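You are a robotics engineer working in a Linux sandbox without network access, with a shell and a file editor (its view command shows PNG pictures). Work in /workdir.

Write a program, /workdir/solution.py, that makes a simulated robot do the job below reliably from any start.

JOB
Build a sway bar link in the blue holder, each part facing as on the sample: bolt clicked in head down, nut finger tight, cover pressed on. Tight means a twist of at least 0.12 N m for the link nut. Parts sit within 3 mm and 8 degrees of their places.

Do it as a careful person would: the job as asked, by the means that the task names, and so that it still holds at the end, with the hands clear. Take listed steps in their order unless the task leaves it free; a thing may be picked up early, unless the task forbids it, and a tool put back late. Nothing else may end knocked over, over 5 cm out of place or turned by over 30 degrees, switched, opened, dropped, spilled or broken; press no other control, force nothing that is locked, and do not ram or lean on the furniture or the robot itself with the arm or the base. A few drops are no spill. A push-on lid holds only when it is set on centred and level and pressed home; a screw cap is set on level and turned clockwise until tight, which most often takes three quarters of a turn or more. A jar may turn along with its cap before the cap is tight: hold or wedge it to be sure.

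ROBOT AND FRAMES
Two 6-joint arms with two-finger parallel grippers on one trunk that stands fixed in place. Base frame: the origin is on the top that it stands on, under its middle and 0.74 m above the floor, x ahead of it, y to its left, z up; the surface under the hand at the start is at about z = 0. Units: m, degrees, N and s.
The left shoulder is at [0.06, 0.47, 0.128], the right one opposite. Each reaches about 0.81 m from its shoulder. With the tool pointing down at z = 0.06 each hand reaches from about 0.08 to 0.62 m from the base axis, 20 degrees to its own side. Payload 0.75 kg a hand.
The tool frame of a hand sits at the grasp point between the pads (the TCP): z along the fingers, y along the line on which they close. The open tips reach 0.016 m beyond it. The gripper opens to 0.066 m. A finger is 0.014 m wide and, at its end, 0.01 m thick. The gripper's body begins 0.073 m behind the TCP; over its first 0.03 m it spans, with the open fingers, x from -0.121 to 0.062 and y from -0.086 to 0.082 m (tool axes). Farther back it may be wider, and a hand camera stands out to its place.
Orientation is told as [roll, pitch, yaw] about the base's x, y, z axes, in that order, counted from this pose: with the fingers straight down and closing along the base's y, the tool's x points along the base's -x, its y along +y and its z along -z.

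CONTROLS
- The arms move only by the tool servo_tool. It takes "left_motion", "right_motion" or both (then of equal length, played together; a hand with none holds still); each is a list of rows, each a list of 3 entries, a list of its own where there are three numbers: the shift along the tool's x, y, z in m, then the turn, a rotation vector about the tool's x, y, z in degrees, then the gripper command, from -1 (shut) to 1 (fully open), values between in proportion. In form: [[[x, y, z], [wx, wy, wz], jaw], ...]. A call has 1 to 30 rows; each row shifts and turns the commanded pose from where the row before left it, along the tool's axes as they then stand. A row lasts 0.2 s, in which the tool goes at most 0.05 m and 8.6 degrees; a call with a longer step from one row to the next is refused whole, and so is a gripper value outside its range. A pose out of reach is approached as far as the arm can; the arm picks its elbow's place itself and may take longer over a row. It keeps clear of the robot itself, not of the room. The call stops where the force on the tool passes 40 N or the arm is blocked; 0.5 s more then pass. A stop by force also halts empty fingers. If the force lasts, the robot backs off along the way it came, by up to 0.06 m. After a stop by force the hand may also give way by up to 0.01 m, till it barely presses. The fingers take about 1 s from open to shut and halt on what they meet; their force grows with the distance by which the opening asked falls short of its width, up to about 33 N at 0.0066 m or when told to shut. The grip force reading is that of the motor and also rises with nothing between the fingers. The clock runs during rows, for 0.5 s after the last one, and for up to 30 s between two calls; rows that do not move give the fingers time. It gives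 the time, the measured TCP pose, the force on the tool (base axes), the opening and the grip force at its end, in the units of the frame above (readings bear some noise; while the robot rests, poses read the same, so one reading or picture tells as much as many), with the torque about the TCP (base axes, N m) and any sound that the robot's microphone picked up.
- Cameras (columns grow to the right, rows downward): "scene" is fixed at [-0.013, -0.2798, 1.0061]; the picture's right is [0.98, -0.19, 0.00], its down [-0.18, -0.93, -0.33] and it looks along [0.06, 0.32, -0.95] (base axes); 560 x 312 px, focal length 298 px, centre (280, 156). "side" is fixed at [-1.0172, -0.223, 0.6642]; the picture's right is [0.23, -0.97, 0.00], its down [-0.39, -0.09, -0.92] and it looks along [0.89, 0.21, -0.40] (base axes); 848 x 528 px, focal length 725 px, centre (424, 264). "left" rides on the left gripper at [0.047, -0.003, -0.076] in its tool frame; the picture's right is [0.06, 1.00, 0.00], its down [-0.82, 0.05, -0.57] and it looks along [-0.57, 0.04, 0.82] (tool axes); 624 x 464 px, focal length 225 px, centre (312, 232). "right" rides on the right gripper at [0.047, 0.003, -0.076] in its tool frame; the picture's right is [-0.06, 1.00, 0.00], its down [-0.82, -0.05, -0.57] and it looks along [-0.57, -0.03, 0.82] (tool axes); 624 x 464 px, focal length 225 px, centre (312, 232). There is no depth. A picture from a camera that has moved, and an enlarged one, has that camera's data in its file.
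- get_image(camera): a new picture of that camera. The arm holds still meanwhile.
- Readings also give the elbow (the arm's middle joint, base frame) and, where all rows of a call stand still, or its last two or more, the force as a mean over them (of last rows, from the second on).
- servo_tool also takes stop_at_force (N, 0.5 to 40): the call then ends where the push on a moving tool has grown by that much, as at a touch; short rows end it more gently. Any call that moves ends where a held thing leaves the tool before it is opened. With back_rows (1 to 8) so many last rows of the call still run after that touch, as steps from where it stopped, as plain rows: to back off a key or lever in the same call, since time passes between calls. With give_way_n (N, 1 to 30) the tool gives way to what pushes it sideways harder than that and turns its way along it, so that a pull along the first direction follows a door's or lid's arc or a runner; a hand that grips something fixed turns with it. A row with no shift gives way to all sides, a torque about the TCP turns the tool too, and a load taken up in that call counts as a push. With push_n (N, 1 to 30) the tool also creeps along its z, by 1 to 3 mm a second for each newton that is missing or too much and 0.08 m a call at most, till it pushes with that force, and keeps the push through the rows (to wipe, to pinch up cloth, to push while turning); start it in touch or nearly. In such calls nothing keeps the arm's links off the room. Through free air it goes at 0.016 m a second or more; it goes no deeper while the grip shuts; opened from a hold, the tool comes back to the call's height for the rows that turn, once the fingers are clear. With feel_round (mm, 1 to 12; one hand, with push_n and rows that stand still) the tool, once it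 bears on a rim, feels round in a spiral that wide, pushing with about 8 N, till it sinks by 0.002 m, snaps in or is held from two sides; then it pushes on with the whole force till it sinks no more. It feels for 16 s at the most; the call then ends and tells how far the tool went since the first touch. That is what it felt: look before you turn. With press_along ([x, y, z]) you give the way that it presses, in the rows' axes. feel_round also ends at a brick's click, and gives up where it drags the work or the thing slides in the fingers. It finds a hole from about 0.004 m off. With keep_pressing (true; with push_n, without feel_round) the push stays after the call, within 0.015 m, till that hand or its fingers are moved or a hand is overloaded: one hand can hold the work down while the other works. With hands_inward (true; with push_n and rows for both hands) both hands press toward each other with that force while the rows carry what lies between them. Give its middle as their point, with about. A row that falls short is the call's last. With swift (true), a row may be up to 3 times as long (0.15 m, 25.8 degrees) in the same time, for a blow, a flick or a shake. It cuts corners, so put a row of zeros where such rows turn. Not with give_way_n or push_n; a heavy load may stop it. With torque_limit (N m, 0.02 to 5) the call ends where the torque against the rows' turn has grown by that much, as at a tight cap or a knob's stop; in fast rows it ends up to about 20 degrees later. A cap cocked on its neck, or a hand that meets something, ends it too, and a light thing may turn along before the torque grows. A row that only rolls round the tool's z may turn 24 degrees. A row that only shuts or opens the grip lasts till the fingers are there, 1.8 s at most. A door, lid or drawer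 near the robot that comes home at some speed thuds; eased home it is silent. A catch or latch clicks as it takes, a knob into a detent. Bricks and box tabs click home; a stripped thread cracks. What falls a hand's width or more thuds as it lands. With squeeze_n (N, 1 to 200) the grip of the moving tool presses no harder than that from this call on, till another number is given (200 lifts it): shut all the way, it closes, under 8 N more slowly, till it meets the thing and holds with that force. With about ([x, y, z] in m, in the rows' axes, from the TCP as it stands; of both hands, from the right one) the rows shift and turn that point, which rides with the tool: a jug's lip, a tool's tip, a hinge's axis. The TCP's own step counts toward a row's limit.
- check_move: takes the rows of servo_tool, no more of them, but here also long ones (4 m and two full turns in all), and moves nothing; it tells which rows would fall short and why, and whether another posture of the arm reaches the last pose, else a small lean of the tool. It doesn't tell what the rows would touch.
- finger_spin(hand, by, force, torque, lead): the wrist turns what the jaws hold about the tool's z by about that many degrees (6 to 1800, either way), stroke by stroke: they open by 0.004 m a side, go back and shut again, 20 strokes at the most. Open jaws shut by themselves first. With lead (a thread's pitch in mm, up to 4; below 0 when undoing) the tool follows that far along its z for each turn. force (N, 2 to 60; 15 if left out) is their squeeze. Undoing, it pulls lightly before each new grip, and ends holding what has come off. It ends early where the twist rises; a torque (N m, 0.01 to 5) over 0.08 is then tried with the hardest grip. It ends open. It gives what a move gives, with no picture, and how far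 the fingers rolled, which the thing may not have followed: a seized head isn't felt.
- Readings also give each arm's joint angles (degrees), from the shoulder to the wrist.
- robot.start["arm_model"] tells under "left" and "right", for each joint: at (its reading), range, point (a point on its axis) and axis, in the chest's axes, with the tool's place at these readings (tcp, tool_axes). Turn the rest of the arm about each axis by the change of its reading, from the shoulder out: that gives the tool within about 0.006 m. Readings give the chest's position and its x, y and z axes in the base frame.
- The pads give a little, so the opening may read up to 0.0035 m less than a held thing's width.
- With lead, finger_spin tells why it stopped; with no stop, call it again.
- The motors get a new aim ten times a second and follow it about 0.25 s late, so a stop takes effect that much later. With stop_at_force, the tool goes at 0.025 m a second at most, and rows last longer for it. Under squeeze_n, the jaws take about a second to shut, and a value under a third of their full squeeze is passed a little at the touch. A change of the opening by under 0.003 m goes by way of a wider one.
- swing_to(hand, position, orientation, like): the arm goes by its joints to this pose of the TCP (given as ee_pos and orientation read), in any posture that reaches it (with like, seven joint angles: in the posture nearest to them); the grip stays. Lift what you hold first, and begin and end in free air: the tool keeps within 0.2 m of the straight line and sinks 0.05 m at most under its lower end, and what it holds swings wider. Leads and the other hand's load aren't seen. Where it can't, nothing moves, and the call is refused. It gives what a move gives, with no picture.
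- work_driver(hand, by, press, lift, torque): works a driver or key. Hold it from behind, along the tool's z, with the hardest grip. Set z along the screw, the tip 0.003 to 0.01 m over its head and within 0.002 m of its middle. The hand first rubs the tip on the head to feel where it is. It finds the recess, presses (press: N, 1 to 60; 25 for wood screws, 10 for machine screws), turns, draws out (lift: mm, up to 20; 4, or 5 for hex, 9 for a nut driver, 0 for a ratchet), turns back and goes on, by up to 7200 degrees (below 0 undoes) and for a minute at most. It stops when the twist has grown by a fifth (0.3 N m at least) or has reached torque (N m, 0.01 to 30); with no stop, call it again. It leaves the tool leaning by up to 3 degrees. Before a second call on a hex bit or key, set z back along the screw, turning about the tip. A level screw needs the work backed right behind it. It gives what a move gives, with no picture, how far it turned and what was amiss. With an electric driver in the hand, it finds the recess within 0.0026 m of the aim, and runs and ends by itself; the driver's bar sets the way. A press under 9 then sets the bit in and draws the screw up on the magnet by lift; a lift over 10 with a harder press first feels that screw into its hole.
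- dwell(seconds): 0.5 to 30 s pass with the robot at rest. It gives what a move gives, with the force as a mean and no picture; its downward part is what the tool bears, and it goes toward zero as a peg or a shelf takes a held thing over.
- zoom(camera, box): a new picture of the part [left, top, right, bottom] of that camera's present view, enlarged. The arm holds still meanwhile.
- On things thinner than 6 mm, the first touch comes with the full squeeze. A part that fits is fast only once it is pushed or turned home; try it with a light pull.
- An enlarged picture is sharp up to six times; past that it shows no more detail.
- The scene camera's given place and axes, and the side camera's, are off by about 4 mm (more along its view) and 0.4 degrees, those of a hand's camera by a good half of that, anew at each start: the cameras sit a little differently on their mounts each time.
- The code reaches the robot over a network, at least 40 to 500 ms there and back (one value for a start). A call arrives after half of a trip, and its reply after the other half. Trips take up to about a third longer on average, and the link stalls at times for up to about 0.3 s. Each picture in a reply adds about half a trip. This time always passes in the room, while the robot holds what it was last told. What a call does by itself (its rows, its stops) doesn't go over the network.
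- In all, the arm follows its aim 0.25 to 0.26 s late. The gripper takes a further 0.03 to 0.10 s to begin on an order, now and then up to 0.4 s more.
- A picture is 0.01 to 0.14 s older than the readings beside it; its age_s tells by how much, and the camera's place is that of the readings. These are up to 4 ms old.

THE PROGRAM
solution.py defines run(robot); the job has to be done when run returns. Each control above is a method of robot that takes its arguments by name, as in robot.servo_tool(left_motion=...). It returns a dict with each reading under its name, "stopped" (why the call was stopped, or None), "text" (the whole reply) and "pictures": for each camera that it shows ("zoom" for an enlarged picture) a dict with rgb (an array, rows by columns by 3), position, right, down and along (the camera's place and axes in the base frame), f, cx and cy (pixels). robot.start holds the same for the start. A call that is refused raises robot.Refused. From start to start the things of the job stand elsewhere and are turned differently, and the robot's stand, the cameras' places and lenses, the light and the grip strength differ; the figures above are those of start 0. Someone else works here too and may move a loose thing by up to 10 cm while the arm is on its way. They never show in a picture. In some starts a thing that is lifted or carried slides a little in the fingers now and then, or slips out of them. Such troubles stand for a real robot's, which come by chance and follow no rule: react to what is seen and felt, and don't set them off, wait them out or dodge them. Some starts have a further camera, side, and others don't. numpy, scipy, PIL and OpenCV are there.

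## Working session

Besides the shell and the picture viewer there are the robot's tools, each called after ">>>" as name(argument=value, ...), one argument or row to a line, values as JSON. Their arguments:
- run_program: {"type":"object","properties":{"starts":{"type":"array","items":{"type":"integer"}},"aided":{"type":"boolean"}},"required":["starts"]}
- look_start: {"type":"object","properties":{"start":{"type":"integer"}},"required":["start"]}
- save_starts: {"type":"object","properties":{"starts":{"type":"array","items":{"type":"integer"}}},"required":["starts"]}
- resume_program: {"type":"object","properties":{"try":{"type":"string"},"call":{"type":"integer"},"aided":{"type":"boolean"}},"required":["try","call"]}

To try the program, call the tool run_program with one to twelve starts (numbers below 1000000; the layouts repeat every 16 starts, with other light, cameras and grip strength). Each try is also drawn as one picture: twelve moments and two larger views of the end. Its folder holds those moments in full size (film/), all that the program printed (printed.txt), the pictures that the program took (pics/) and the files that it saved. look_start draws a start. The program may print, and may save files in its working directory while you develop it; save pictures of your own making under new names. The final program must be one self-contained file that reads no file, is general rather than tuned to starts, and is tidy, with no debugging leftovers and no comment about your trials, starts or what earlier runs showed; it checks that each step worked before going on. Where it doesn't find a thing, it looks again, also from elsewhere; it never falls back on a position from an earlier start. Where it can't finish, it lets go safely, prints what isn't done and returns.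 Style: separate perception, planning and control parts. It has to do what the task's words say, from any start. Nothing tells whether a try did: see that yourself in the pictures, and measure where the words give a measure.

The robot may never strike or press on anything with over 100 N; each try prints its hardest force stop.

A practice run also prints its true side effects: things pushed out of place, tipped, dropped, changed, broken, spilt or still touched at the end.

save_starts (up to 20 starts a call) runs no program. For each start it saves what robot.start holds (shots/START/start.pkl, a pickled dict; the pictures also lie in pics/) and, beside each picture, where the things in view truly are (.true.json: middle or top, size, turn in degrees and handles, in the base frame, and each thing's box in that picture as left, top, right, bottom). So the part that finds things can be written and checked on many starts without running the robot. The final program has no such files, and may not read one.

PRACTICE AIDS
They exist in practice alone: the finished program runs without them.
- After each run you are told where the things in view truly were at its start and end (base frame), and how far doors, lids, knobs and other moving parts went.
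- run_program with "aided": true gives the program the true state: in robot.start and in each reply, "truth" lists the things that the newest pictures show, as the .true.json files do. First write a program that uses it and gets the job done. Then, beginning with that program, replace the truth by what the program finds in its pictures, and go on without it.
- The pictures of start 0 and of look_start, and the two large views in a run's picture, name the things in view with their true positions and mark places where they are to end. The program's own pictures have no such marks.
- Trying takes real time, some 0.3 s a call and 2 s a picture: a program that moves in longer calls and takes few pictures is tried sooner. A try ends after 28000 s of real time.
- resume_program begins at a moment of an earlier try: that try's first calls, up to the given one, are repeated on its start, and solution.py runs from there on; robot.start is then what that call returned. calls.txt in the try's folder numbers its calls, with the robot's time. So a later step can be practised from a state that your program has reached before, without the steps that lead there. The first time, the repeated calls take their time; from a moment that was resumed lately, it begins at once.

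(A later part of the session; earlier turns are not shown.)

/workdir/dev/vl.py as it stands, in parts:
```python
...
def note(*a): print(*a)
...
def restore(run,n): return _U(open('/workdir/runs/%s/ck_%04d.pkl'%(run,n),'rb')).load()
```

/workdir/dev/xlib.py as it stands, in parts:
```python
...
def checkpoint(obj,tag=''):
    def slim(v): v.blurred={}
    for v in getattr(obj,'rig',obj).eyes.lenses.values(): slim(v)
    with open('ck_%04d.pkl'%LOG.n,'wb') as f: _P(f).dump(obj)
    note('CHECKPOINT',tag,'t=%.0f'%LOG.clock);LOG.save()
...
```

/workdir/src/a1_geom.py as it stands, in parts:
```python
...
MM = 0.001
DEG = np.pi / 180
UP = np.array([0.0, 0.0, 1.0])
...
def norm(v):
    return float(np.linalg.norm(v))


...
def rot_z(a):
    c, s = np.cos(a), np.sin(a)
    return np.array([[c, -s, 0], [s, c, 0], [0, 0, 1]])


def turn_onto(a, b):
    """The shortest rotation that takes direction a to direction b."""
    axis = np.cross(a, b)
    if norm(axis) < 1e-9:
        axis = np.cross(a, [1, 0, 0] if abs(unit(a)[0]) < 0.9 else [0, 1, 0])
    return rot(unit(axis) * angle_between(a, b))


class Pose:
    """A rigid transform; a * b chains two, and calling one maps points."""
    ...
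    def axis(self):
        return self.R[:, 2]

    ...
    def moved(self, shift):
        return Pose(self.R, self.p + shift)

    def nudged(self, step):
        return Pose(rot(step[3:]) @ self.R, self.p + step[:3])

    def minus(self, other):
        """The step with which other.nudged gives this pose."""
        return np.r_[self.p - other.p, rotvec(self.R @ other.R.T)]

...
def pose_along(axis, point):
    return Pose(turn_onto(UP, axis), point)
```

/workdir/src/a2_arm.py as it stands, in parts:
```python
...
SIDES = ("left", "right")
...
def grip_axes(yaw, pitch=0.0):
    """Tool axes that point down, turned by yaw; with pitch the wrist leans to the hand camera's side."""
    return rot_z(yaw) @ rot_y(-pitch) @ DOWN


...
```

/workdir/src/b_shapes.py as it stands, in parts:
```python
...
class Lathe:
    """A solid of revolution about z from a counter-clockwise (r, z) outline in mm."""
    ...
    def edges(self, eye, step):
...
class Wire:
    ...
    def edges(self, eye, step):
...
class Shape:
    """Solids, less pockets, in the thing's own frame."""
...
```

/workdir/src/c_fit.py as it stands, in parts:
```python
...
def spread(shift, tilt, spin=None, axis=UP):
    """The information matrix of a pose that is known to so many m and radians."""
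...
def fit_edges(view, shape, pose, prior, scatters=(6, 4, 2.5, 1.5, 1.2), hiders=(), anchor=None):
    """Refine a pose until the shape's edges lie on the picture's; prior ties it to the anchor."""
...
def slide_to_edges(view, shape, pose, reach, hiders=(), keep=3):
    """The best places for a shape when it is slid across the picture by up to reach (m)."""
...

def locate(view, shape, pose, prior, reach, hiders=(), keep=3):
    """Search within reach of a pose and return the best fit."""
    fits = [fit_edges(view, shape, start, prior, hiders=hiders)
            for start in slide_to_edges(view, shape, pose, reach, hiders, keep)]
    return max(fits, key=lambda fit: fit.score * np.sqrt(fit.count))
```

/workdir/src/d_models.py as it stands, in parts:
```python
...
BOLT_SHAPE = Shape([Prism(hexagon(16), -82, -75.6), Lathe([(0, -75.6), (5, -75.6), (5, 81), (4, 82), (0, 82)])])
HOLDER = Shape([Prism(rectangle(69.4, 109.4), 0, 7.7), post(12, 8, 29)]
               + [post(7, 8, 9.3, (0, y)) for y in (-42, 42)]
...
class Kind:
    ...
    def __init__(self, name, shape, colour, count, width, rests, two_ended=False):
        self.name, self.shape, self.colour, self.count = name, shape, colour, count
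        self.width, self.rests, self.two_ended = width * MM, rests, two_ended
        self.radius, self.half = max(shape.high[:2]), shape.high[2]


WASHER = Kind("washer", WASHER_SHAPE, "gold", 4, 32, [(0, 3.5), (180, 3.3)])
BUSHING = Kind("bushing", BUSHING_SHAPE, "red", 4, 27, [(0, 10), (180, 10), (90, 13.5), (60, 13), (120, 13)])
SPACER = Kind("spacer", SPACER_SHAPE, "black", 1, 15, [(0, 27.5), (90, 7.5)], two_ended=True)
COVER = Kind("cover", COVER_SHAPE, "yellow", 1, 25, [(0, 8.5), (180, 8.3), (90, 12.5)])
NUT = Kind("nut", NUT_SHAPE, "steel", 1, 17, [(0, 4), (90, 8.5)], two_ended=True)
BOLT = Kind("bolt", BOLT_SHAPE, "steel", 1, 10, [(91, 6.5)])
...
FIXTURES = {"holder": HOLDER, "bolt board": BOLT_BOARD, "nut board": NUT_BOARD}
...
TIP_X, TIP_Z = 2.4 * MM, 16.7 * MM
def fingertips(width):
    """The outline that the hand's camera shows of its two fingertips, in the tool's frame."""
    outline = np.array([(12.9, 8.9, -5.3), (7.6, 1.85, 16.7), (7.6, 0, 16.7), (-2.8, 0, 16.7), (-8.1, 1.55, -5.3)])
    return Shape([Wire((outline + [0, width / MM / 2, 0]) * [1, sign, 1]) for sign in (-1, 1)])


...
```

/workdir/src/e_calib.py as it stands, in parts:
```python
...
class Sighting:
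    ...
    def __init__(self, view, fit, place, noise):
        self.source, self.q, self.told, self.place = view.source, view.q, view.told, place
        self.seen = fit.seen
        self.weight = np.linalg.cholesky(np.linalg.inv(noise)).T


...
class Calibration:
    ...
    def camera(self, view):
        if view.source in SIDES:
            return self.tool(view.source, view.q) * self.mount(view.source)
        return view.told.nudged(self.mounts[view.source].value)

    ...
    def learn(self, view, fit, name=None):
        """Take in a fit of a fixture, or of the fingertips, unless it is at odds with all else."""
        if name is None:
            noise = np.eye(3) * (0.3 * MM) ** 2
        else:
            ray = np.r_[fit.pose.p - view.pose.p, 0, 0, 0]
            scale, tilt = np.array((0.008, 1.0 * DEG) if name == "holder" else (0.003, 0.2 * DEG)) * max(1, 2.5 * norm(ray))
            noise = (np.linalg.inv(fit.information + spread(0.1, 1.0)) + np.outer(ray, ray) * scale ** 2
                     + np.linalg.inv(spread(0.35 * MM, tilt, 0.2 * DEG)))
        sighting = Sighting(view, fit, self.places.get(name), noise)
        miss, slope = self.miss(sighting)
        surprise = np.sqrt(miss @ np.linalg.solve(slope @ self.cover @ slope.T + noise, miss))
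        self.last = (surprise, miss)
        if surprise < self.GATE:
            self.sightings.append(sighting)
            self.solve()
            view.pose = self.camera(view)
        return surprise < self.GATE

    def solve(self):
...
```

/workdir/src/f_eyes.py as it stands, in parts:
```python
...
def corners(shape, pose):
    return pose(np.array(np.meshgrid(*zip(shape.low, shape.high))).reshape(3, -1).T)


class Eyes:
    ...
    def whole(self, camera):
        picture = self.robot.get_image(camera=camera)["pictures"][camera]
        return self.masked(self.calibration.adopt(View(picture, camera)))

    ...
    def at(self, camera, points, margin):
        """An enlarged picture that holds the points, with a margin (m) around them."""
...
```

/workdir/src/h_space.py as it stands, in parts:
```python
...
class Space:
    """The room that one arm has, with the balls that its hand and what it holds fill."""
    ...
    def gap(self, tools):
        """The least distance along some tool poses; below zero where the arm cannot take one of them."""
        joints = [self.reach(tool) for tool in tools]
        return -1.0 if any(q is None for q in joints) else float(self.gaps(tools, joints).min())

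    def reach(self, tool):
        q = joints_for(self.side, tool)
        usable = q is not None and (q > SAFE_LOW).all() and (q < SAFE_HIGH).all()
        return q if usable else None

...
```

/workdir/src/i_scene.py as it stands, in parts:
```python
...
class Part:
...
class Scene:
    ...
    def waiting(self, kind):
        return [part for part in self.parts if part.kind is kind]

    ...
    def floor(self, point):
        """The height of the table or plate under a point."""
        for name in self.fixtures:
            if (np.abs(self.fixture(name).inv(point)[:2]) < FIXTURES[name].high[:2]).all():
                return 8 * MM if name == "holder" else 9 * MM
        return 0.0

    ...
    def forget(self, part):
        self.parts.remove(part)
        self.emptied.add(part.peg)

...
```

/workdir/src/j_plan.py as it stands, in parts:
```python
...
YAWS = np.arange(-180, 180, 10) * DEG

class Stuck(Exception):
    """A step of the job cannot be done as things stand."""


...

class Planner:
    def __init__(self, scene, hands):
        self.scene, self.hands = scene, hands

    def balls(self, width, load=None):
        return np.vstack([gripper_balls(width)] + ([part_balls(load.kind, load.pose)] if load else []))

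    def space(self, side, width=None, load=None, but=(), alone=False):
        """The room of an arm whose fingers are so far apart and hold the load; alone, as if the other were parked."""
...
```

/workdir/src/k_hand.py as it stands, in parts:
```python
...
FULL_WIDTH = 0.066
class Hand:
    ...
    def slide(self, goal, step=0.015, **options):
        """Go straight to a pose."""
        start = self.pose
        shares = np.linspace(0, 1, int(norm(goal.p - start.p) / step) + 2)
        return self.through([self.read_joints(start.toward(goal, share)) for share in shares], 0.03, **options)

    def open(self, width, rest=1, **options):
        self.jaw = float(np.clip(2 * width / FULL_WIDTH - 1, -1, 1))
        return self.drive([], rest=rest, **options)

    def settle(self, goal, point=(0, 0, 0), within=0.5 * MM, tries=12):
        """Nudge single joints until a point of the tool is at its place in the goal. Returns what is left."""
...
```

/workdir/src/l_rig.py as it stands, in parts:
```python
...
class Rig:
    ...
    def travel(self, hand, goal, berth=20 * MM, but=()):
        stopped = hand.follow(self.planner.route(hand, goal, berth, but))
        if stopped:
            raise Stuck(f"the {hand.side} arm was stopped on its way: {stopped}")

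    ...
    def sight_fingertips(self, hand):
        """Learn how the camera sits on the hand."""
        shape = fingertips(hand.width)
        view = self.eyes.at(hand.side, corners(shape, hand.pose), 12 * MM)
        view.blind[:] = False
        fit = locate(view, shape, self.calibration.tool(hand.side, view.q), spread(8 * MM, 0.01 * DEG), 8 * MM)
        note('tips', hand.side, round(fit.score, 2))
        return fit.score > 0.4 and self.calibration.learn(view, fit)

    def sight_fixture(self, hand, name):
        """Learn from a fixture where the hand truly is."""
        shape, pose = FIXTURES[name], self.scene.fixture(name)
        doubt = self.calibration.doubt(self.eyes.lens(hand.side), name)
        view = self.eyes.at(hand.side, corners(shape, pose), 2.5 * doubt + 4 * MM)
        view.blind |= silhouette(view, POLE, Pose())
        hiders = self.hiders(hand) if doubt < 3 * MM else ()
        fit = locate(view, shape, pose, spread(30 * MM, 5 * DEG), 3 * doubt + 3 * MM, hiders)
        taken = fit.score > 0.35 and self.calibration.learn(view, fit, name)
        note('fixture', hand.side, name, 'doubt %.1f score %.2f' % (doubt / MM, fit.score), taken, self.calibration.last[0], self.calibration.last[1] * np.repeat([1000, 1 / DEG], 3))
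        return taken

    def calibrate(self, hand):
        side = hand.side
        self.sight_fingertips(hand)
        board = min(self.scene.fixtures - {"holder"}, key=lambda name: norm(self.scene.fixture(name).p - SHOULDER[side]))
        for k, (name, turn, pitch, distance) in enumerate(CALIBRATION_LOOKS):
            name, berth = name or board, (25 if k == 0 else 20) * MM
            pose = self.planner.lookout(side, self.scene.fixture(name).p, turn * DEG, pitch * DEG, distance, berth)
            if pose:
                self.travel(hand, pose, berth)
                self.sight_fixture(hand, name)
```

View /workdir/tmp/a.png

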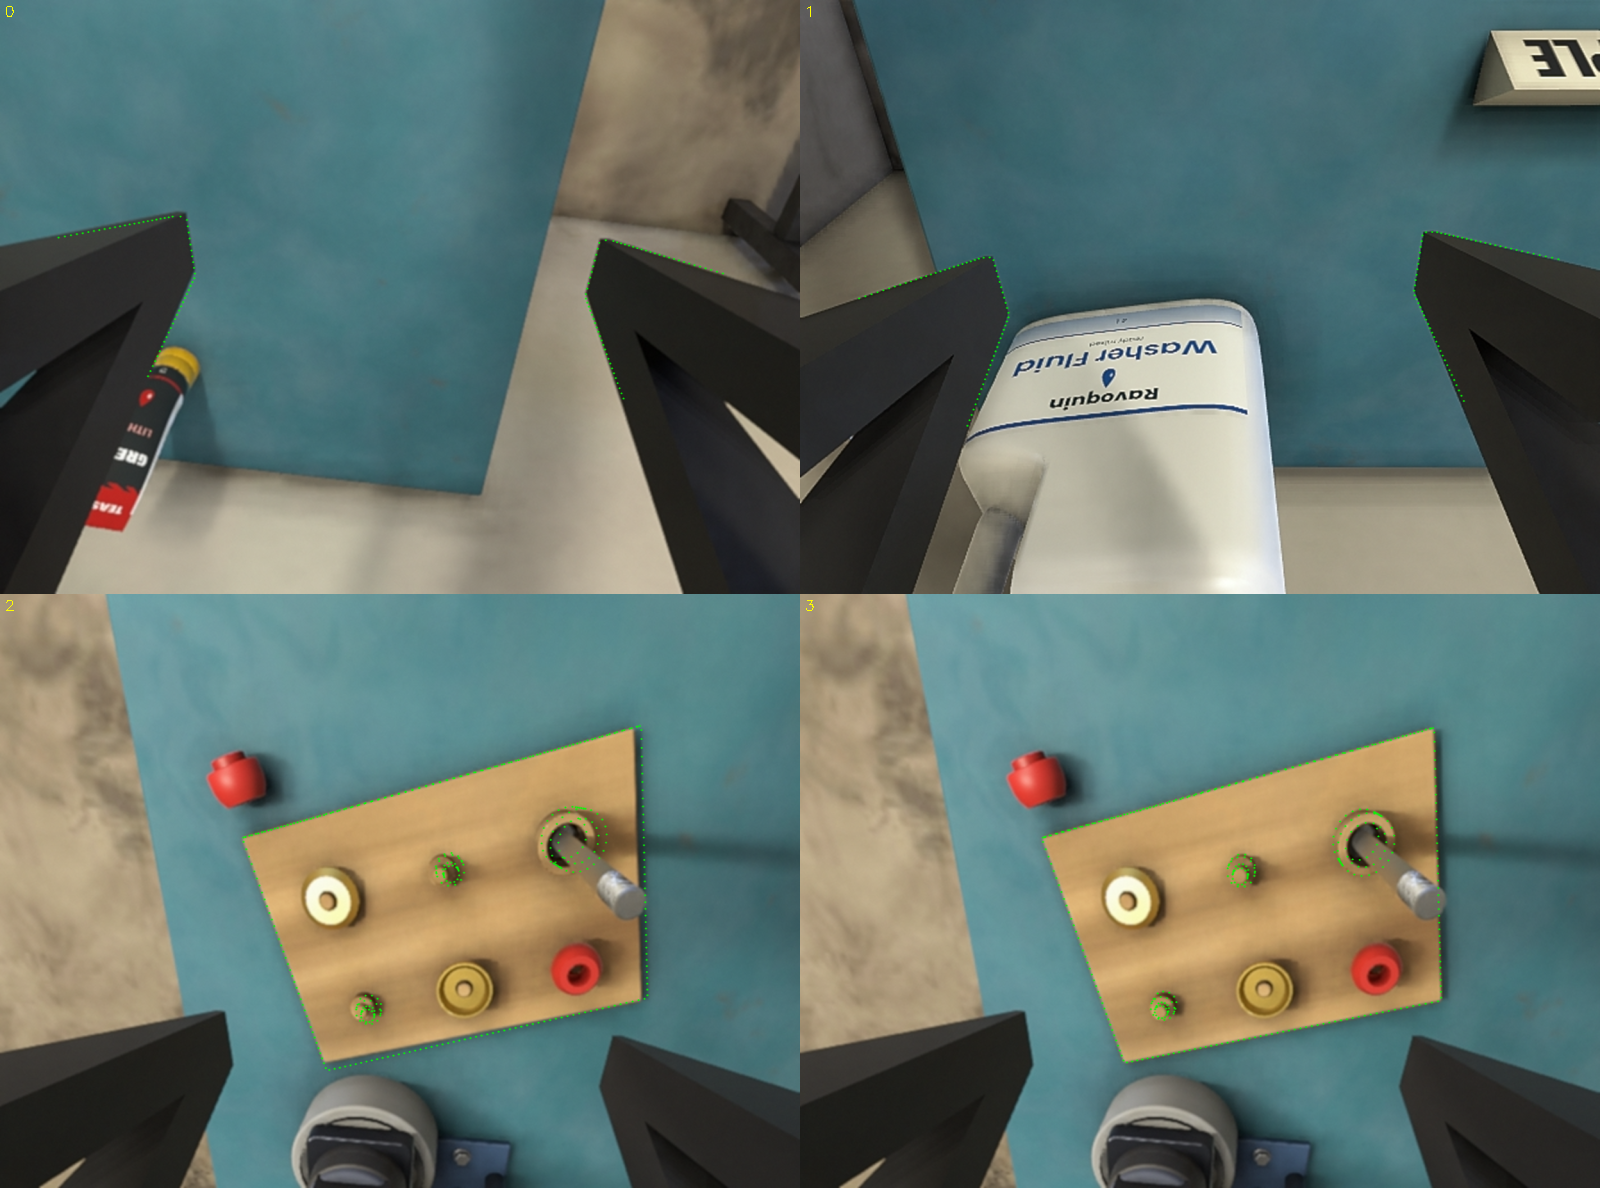

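```bash
cd /workdir/src
cat > /workdir/dev/ed.py <<'E'
def sub(f,a,b,n=1):
    f='/workdir/src/'+f;s=open(f).read();assert a in s,(f,a);assert n==0 or s.count(a)==n,(f,a,s.count(a));open(f,'w').write(s.replace(a,b))
def redef(f,start,new,end=None):
    """replace from the line starting with `start` up to the next def/class at the same or lower indent"""
    import re
    f='/workdir/src/'+f;s=open(f).read();assert s.count(start)==1,(f,start,s.count(start));i=s.index(start);ind=len(start)-len(start.lstrip())
    m=re.search(r'\n\n+(?= {0,%d}\S)'%ind,s[i:]);j=i+m.start()+1 if m else len(s)
    open(f,'w').write(s[:i]+new.lstrip('\n')+s[j:])
E
PYTHONPATH=../dev python3 - <<'E'
from ed import *
redef('c_fit.py','def locate(','''
def locate(view, shape, pose, prior, reach, hiders=(), keep=3, shakes=()):
    """Search within reach of a pose and return the best fit; shakes are steps that may free it of false edges."""
    def worth(fit):
        return fit.score * np.sqrt(fit.count)
    best = max((fit_edges(view, shape, start, prior, hiders=hiders)
                for start in slide_to_edges(view, shape, pose, reach, hiders, keep)), key=worth)
    for step in shakes:
        best = max(best, fit_edges(view, shape, best.pose.nudged(step), prior, hiders=hiders), key=worth)
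    return best


def depth_shakes(view, pose, share=0.025):
    return [np.r_[sign * share * (pose.p - view.pose.p), 0, 0, 0] for sign in (1, -1)]


def turn_shakes(angle):
    return [sign * angle * np.eye(6)[k] for k in (3, 4, 5) for sign in (1, -1)]
''')
sub('e_calib.py','self.seen = fit.seen','self.seen, self.score = fit.seen, fit.score')
sub('e_calib.py','''        if surprise < self.GATE:
            self.sightings.append(sighting)
            self.solve()
            view.pose = self.camera(view)
        return surprise < self.GATE
''','''        if surprise > self.GATE:
            poorer = [s for s in self.sightings if s.source == view.source and s.place is sighting.place
                      and s.score < fit.score - 0.1]
            self.sightings = [s for s in self.sightings if s not in poorer]
            if poorer:
                self.solve()
            return bool(poorer) and self.learn(view, fit, name)
        self.sightings.append(sighting)
        self.solve()
        view.pose = self.camera(view)
        return True
''')
sub('l_rig.py','''        fit = locate(view, shape, pose, spread(30 * MM, 5 * DEG), 3 * doubt + 3 * MM, hiders)
''','''        shakes = depth_shakes(view, pose) + (turn_shakes(2.5 * DEG) + depth_shakes(view, pose) if doubt > 3 * MM else [])
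        fit = locate(view, shape, pose, spread(30 * MM, 5 * DEG), 3 * doubt + 3 * MM, hiders, shakes=shakes)
''')
sub('l_rig.py','''        fit = locate(view, shape, self.calibration.tool(hand.side, view.q), spread(8 * MM, 0.01 * DEG), 8 * MM)''',
'''        tool = self.calibration.tool(hand.side, view.q)
        fit = locate(view, shape, tool, spread(8 * MM, 0.05 * DEG, 0.5 * DEG, view.pose.axis), 8 * MM,
                     shakes=depth_shakes(view, tool, 0.015))''')
sub('l_rig.py','shape = fingertips(hand.width)','shape = fingertips(FULL_WIDTH)')
sub('l_rig.py','''        self.sight_fingertips(hand)
        board''','''        self.sight_fingertips(hand)
        board''')
sub('l_rig.py','''                self.sight_fixture(hand, name)
''','''                self.sight_fixture(hand, name)
                if k == 2:
                    self.sight_fingertips(hand)
''')
sub('d_models.py','''        self.radius, self.half = max(shape.high[:2]), shape.high[2]
''','''        self.radius, self.half = max(shape.high[:2]), shape.high[2]
''')
E
cat >> j_plan.py <<'E'

    def grasps(self, side, part, up, leans=(0,), hold=None):
        """Free ways to grasp a part, best first. up is the end of its axis that the tool comes from, but for the lean."""
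        kind = part.kind
        level = pose_along(up, part.pose.p).R if kind is not NUT else turn_onto(part.pose.axis, up) @ part.pose.R
        turns = np.arange(-180, 180, 60) * DEG + 30 * DEG if kind is NUT else YAWS
        found = []
        for clearance in (7 * MM, 4 * MM):
            space = self.space(side, kind.width + 2 * clearance, but=[part], alone=True)
            space.blocks = [b for b in space.blocks if norm(b.pose.p - part.pose.p) < b.reach + 0.5]
            for lean in leans:
                for turn in turns:
                    grasp = Grasp(side, part, up, level @ grip_axes(turn, lean), lean, clearance, hold)
                    grasp.clear_floor(self.scene.floor(part.pose.p))
                    q = space.reach(grasp.tool)
                    if q is not None and grasp.bite > 1.4 * MM:
                        grasp.rate(space, q)
                        found += [grasp] * (grasp.gap > 0)
        return sorted(found, key=lambda grasp: grasp.cost)
E
PYTHONPATH=../dev python3 - <<'E'
from ed import *
sub('j_plan.py','''class Planner:''','''class Grasp:
    """How a hand takes a part: the fingertips reach by bite past a point that lies so far up the part's axis."""

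    def __init__(self, side, part, up, R, lean, clearance, hold=None):
        self.side, self.part, self.up, self.R, self.lean, self.clearance = side, part, up, R, lean, clearance
        self.along, self.bite = (x * MM for x in hold or HOLDS[part.kind])
        self.gap, self.cost = 0.0, 0.0

    @property
    def pinch(self):
        return np.array([PAD_X, 0, TIP_Z - self.bite])

    @property
    def tool(self):
        return Pose(self.R, self.part.pose.p + self.along * self.up - self.R @ self.pinch)

    @property
    def opening(self):
        return self.part.kind.width + 2 * self.clearance

    def backed(self, distance):
        return self.tool.moved(-distance * self.R[:, 2])

    def clear_floor(self, floor):
        tips = self.tool([(x, y * self.opening / 2, TIP_Z) for x in (-3.5 * MM, 8 * MM) for y in (-1, 1)])
        self.bite -= max(0.0, floor + 1.8 * MM - tips[:, 2].min()) / max(-self.R[2, 2], 0.3)

    def rate(self, space, q):
        """Set the least gap on the way in, and a cost that grows as room gets scarce and the wrist is wound up."""
        self.gap = space.gap([self.backed(d) for d in (0, 8 * MM, 20 * MM, HOVER)])
        if self.gap > 0:
            tall = Space(space.side, [b for b in space.blocks if b.name not in FLOORS], space.balls)
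            room = min(tall.gap([self.backed(d) for d in (0, 12 * MM)]), 14 * MM) + 0.8 * self.clearance
            self.cost = (20 * MM - room) / (5 * MM) + (q[5] / 2.2) ** 2 + abs(self.lean) + 0.3 / max(q[4], 0.1)


class Planner:''')
sub('j_plan.py','''

class Stuck''','''HOVER = 45 * MM
PAD_X = 2 * MM
FLOORS = {"table", *FIXTURES}
HOLDS = {WASHER: (0, 6), BUSHING: (0, 7), SPACER: (-8, 8), BOLT: (70, 8), NUT: (0, 2.5), COVER: (0, 4)}


class Stuck''')
E
cat > m_skills.py <<'E'


# ======================================================================
# Control: taking parts
# ======================================================================

class Handling:
    """Picks parts up and sets them down."""

    def __init__(self, rig):
        self.rig, self.scene, self.eyes, self.planner = rig, rig.scene, rig.eyes, rig.planner

    def refit(self, hand, part, reach):
        """Fit a waiting part in an enlarged picture, near where it is believed to be."""
        kind = part.kind
        target = part.pose * Pose(None, (0, 0, 0.07)) if kind is BOLT else part.pose
        shape = BOLT_END if kind is BOLT else kind.shape
        view = self.eyes.at(hand.side, corners(shape, target), reach + 3 * MM)
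        tilt = 1 * DEG if kind is BOLT else 4 * DEG
        prior = spread((5 * MM, 5 * MM, 1.5 * MM), tilt, 20 * DEG, target.axis)
        starts = [target * Pose(rot_z(a * DEG)) for a in ((0, 20, 40) if kind is NUT else (0,))]
        fit = max((locate(view, shape, start, prior, reach, keep=2) for start in starts), key=lambda fit: fit.score)
        pose = fit.pose * target.inv * part.pose
        note('refit', kind.name, round(fit.score, 2), pose.minus(part.pose) * np.repeat([1000, 1 / DEG], 3), pose.p * 1000)
        part.pose = pose
        return fit

    def take(self, grasp):
        hand, part = self.rig.hands[grasp.side], grasp.part
        hand.open(grasp.opening, rest=0)
        self.rig.travel(hand, grasp.backed(HOVER))
        self.refit(hand, part, 8 * MM)
        above = grasp.bite + (part.kind.half - grasp.along) + 4 * MM
        hand.slide(grasp.backed(above))
        hand.settle(grasp.backed(above), grasp.pinch, 1.0 * MM)
        self.refit(hand, part, 3 * MM)
        hand.slide(grasp.tool)
        hand.settle(grasp.tool, grasp.pinch, 0.6 * MM)
        hand.load = Part(part.kind, hand.pose.inv * part.pose, 0.0)
        hand.open(0, rest=3)
        note('gripped', hand.width * 1000, hand.reply[hand.side + '_gripper_force'], hand.pose.minus(grasp.tool)[:3] * 1000)
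        self.scene.forget(part)
        hand.slide(hand.pose.moved(35 * MM * UP))
        note('lifted', hand.width * 1000, hand.force)

    def check_load(self, hand, view=None):
        load = hand.load
        pose = hand.pose * load.pose
        view = view or self.eyes.at(hand.side, corners(load.kind.shape, pose), 6 * MM)
        tool = self.rig.calibration.tool(hand.side, view.q)
        pose = tool * load.pose
        fit = locate(view, load.kind.shape, pose, spread(3 * MM, 5 * DEG, 20 * DEG, pose.axis), 4 * MM)
        new = tool.inv * fit.pose
        note('load', round(fit.score, 2), new.minus(load.pose) * np.repeat([1000, 1 / DEG], 3), new.p * 1000, new.axis / DEG)
        load.pose = new
        return fit
E
cat >> d_models.py <<'E'
E
PYTHONPATH=../dev python3 - <<'E'
from ed import *
sub('d_models.py','''HOLDER = Shape(''','''BOLT_END = Shape([Lathe([(0, -20), (4.9, -20), (4.9, 11), (4, 12), (0, 12)])])
HOLDER = Shape(''')
E
cd ../dev; cat > x7.py <<'E'
def main(robot):
    rig=restore('011_start29',47);sc=rig.scene;H=Handling(rig)
    bolt=sc.waiting(BOLT)[0];g=rig.planner.grasps('left',bolt,UP)[0];note(g.cost,g.gap,g.tool.p,g.tool.yaw/DEG)
    H.take(g);h=rig.hands['left'];checkpoint(rig,'bolt held')
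    rig.eyes.whole('left')
    H.check_load(h)
    head=h.pose*h.load.pose*Pose(None,(0,0,-0.079));rig.eyes.at('left',head([(0,0,0),(0,0,0.01)]),0.02)
    rig.eyes.at('scene',[h.pose.p,head.p],0.03)
    checkpoint(rig,'bolt held')
E
./mk.sh x7.py; cat > g20.py <<'E'
from vl import *
rig=restore('011_start29',47);sc=rig.scene
for p in sc.parts:
  for side in SIDES:
    t=time.time();G=rig.planner.grasps(side,p,UP);print(p.kind.name,side,len(G),G and (round(G[0].cost,2),round(G[0].gap*1000,1),G[0].bite,G[0].clearance),round(time.time()-t,2))
E
python3 g20.py
```

```text
bushing left 32 (np.float64(0.37), 12.7, np.float64(0.007), 0.007) 0.42
bushing right 0 [] 0.01
washer left 52 (np.float64(0.48), 7.2, np.float64(0.006), 0.007) 0.51
washer right 0 [] 0.01
washer left 66 (np.float64(0.43), 2.7, np.float64(0.006), 0.007) 0.52
washer right 0 [] 0.01
bolt left 66 (np.float64(0.3), 46.9, np.float64(0.008), 0.007) 0.4
bolt right 0 [] 0.01
bushing left 0 [] 0.02
bushing right 68 (np.float64(0.42), 12.7, np.float64(0.007), 0.007) 0.44
washer left 0 [] 0.01
washer right 68 (np.float64(0.46), 7.2, np.float64(0.006), 0.007) 0.38
washer left 0 [] 0.01
washer right 68 (np.float64(0.44), 2.7, np.float64(0.006), 0.007) 0.38
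nut left 0 [] 0.01
nut right 12 (np.float64(1.36), 9.6, np.float64(0.0025), 0.007) 0.07
bushing left 68 (np.float64(0.34), 3.9, np.float64(0.007), 0.007) 0.41
bushing right 68 (np.float64(0.41), 3.9, np.float64(0.007), 0.007) 0.4
bushing left 0 [] 0.01
bushing right 22 (np.float64(2.05), 3.6, np.float64(0.007), 0.007) 0.27
cover left 68 (np.float64(0.35), 5.7, np.float64(0.004), 0.007) 0.41
cover right 68 (np.float64(0.4), 5.7, np.float64(0.004), 0.007) 0.42
spacer left 66 (np.float64(0.81), 11.5, np.float64(0.008), 0.007) 0.42
spacer right 68 (np.float64(0.76), 11.5, np.float64(0.008), 0.007) 0.44
```

```bash
cd /workdir; ls; ls src dev runs; wc -l src/*.py; cat dev/x7.py; cat dev/xlib.py
```

```text
dev
pics
runs
shots
solution.py
src
start0
tmp
dev:
an1.py
ba.pkl
ba.py
cal.pkl
cal2.pkl
ed.py
finger.pkl
g1.py
g10.py
g11.py
g12.py
g13.py
g14.py
g15.py
g16.py
g17.py
g18.py
g19.py
g2.py
g20.py
g3.py
g4.py
g5.py
g6.py
g7.py
g8.py
g9.py
kin.py
mk.sh
mont.py
vl.py
x1.py
x2.py
x3.py
x4.py
x5.py
x6.py
x7.py
xlib.py

runs:
002_start0
003_start0
004_start0
004_start13
004_start7
005_start0
005_start7
006_start16
006_start17
006_start18
006_start19
006_start20
006_start21
006_start22
006_start23
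006_start24
006_start25
006_start26
006_start27
007_start29
007_start32
008_start29
009_start29
010_start29
010_start32
011_start29
011_start32

src:
a1_geom.py
a2_arm.py
b_shapes.py
c_fit.py
d_models.py
e_calib.py
f_eyes.py
g_detect.py
h_space.py
i_scene.py
j_plan.py
k_hand.py
l_rig.py
m_skills.py
  106 src/a1_geom.py
   53 src/a2_arm.py
  131 src/b_shapes.py
  202 src/c_fit.py
   79 src/d_models.py
  136 src/e_calib.py
   78 src/f_eyes.py
  198 src/g_detect.py
  193 src/h_space.py
  147 src/i_scene.py
  115 src/j_plan.py
  135 src/k_hand.py
   81 src/l_rig.py
   56 src/m_skills.py
 1710 total
def main(robot):
    rig=restore('011_start29',47);sc=rig.scene;H=Handling(rig)
    bolt=sc.waiting(BOLT)[0];g=rig.planner.grasps('left',bolt,UP)[0];note(g.cost,g.gap,g.tool.p,g.tool.yaw/DEG)
    H.take(g);h=rig.hands['left'];checkpoint(rig,'bolt held')
    rig.eyes.whole('left')
    H.check_load(h)
    head=h.pose*h.load.pose*Pose(None,(0,0,-0.079));rig.eyes.at('left',head([(0,0,0),(0,0,0.01)]),0.02)
    rig.eyes.at('scene',[h.pose.p,head.p],0.03)
    checkpoint(rig,'bolt held')


import time,pickle,os,sys,traceback,io
np.set_printoptions(precision=2,suppress=True,linewidth=200)
class Log:
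    def __init__(s,robot): s.r=robot;s.L=[];s.start=robot.start;s.Refused=robot.Refused;s.n=0;s.tag=None;s.truth=robot.start.get('truth');s.clock=0
    def __getattr__(s,n):
        def f(**k):
            t=time.time();s.n+=1
            try: r=getattr(s.r,n)(**k)
            except s.Refused as e: note('REFUSED',n,e);raise
            e={kk:v for kk,v in r.items() if kk!='pictures'}
            e['cams']={c:{kk:v for kk,v in p.items() if kk!='rgb'} for c,p in r.get('pictures',{}).items()}
            for c,p in r.get('pictures',{}).items(): cv2.imwrite('im_%04d.png'%s.n,p['rgb'][:,:,::-1])
            if r.get('truth'): s.truth=r['truth']
            s.clock=r.get('clock',s.clock)
            s.L.append(dict(n=s.n,fn=n,args=k,r=e,wall=time.time()-t,t0=t,tag=s.tag))
            return r
        return f
    def save(s): pickle.dump(s.L,open('log.pkl','wb'))
LOG=None
def note(*a):
    with open('notes.txt','a') as f: print('[%d]'%(LOG.n if LOG else 0),*a,file=f)
def _named(): return {k:v for k,v in globals().items() if isinstance(v,(Kind,Shape,type)) and (not isinstance(v,type) or v.__module__==__name__)}
class _P(pickle.Pickler):
    def persistent_id(s,o):
        if o is LOG: return 'LOG'
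        if isinstance(o,(Kind,Shape,type)):
            for k,v in _named().items():
                if v is o: return k
class _U(pickle.Unpickler):
    def persistent_load(s,k): return globals()[k]
def checkpoint(obj,tag=''):
    def slim(v): v.blurred={}
    for v in getattr(obj,'rig',obj).eyes.lenses.values(): slim(v)
    with open('ck_%04d.pkl'%LOG.n,'wb') as f: _P(f).dump(obj)
    note('CHECKPOINT',tag,'t=%.0f'%LOG.clock);LOG.save()
def restore(run,n):
    if LOG: LOG.n=n
    return _U(open('/workdir/runs/%s/ck_%04d.pkl'%(run,n),'rb')).load()
def run(robot):
    global LOG
    LOG=L=Log(robot)
    try: main(L)
    except Exception: note(traceback.format_exc());print(traceback.format_exc()[-500:])
    finally: L.save()
```

>>> resume_program(
  try="011_start29",
  call=47,
)

```text
start 29: the program ran to its end; ended at 141 s after 14 calls; force stops 0; side effects: link bolt is still touched; picture: runs/012_start29/film.png
truly, at the start (base frame, m): dished washer middle [0.233, 0.13, 0.023], turned -92.0 degrees; red bushing middle [0.256, 0.005, 0.01], turned -126.0 degrees; red bushing middle [0.072, -0.188, 0.029], turned -95.0 degrees; dished washer middle [0.196, -0.263, 0.018], turned -95.0 degrees; black spacer middle [0.14, -0.095, 0.036], turned 139.0 degrees; dished washer middle [0.137, -0.193, 0.023], turned -95.0 degrees; red bushing middle [0.092, -0.344, 0.01], turned -20.0 degrees; red bushing middle [0.298, 0.128, 0.029], turned -92.0 degrees; dished washer middle [0.17, 0.197, 0.018], turned -92.0 degrees; long link bolt middle [0.3, 0.193, 0.091], turned -92.0 degrees; link nut middle [0.067, -0.253, 0.023], turned -95.0 degrees; yellow nut cover middle [0.203, 0.028, 0.009], turned 169.0 degrees; sample link middle [0.34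, -0.14, 0.094], turned -90.0 degrees; sample sign middle [0.34, -0.265, 0.023], turned -90.0 degrees; washer fluid jug middle [0.54, -0.52, 0.135], turned -82.0 degrees; bolt board middle [0.234, 0.165, 0.017], turned -92.0 degrees
truly, at the end (base frame, m): dished washer middle [0.233, 0.129, 0.023], turned -92.0 degrees; red bushing middle [0.256, 0.005, 0.01], turned -126.0 degrees; red bushing middle [0.072, -0.188, 0.029], turned -95.0 degrees; dished washer middle [0.196, -0.263, 0.018], turned -95.0 degrees; black spacer middle [0.14, -0.095, 0.036], turned 139.0 degrees; dished washer middle [0.137, -0.193, 0.023], turned -95.0 degrees; red bushing middle [0.092, -0.344, 0.01], turned -20.0 degrees; red bushing middle [0.298, 0.127, 0.029], turned -92.0 degrees; dished washer middle [0.171, 0.197, 0.018], turned -92.0 degrees; long link bolt middle [0.3, 0.192, 0.127], turned -92.0 degrees; link nut middle [0.067, -0.253, 0.023], turned -95.0 degrees; yellow nut cover middle [0.203, 0.028, 0.009], turned 169.0 degrees; bolt board middle [0.234, 0.164, 0.017], turned -92.0 degrees; grease tube middle [0.54, 0.31, 0.075], turned -96.0 degrees; washer fluid jug middle [0.54, -0.52, 0.135], turned -82.0 degrees; sample sign middle [0.34, -0.265, 0.023], turned -90.0 degrees
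```

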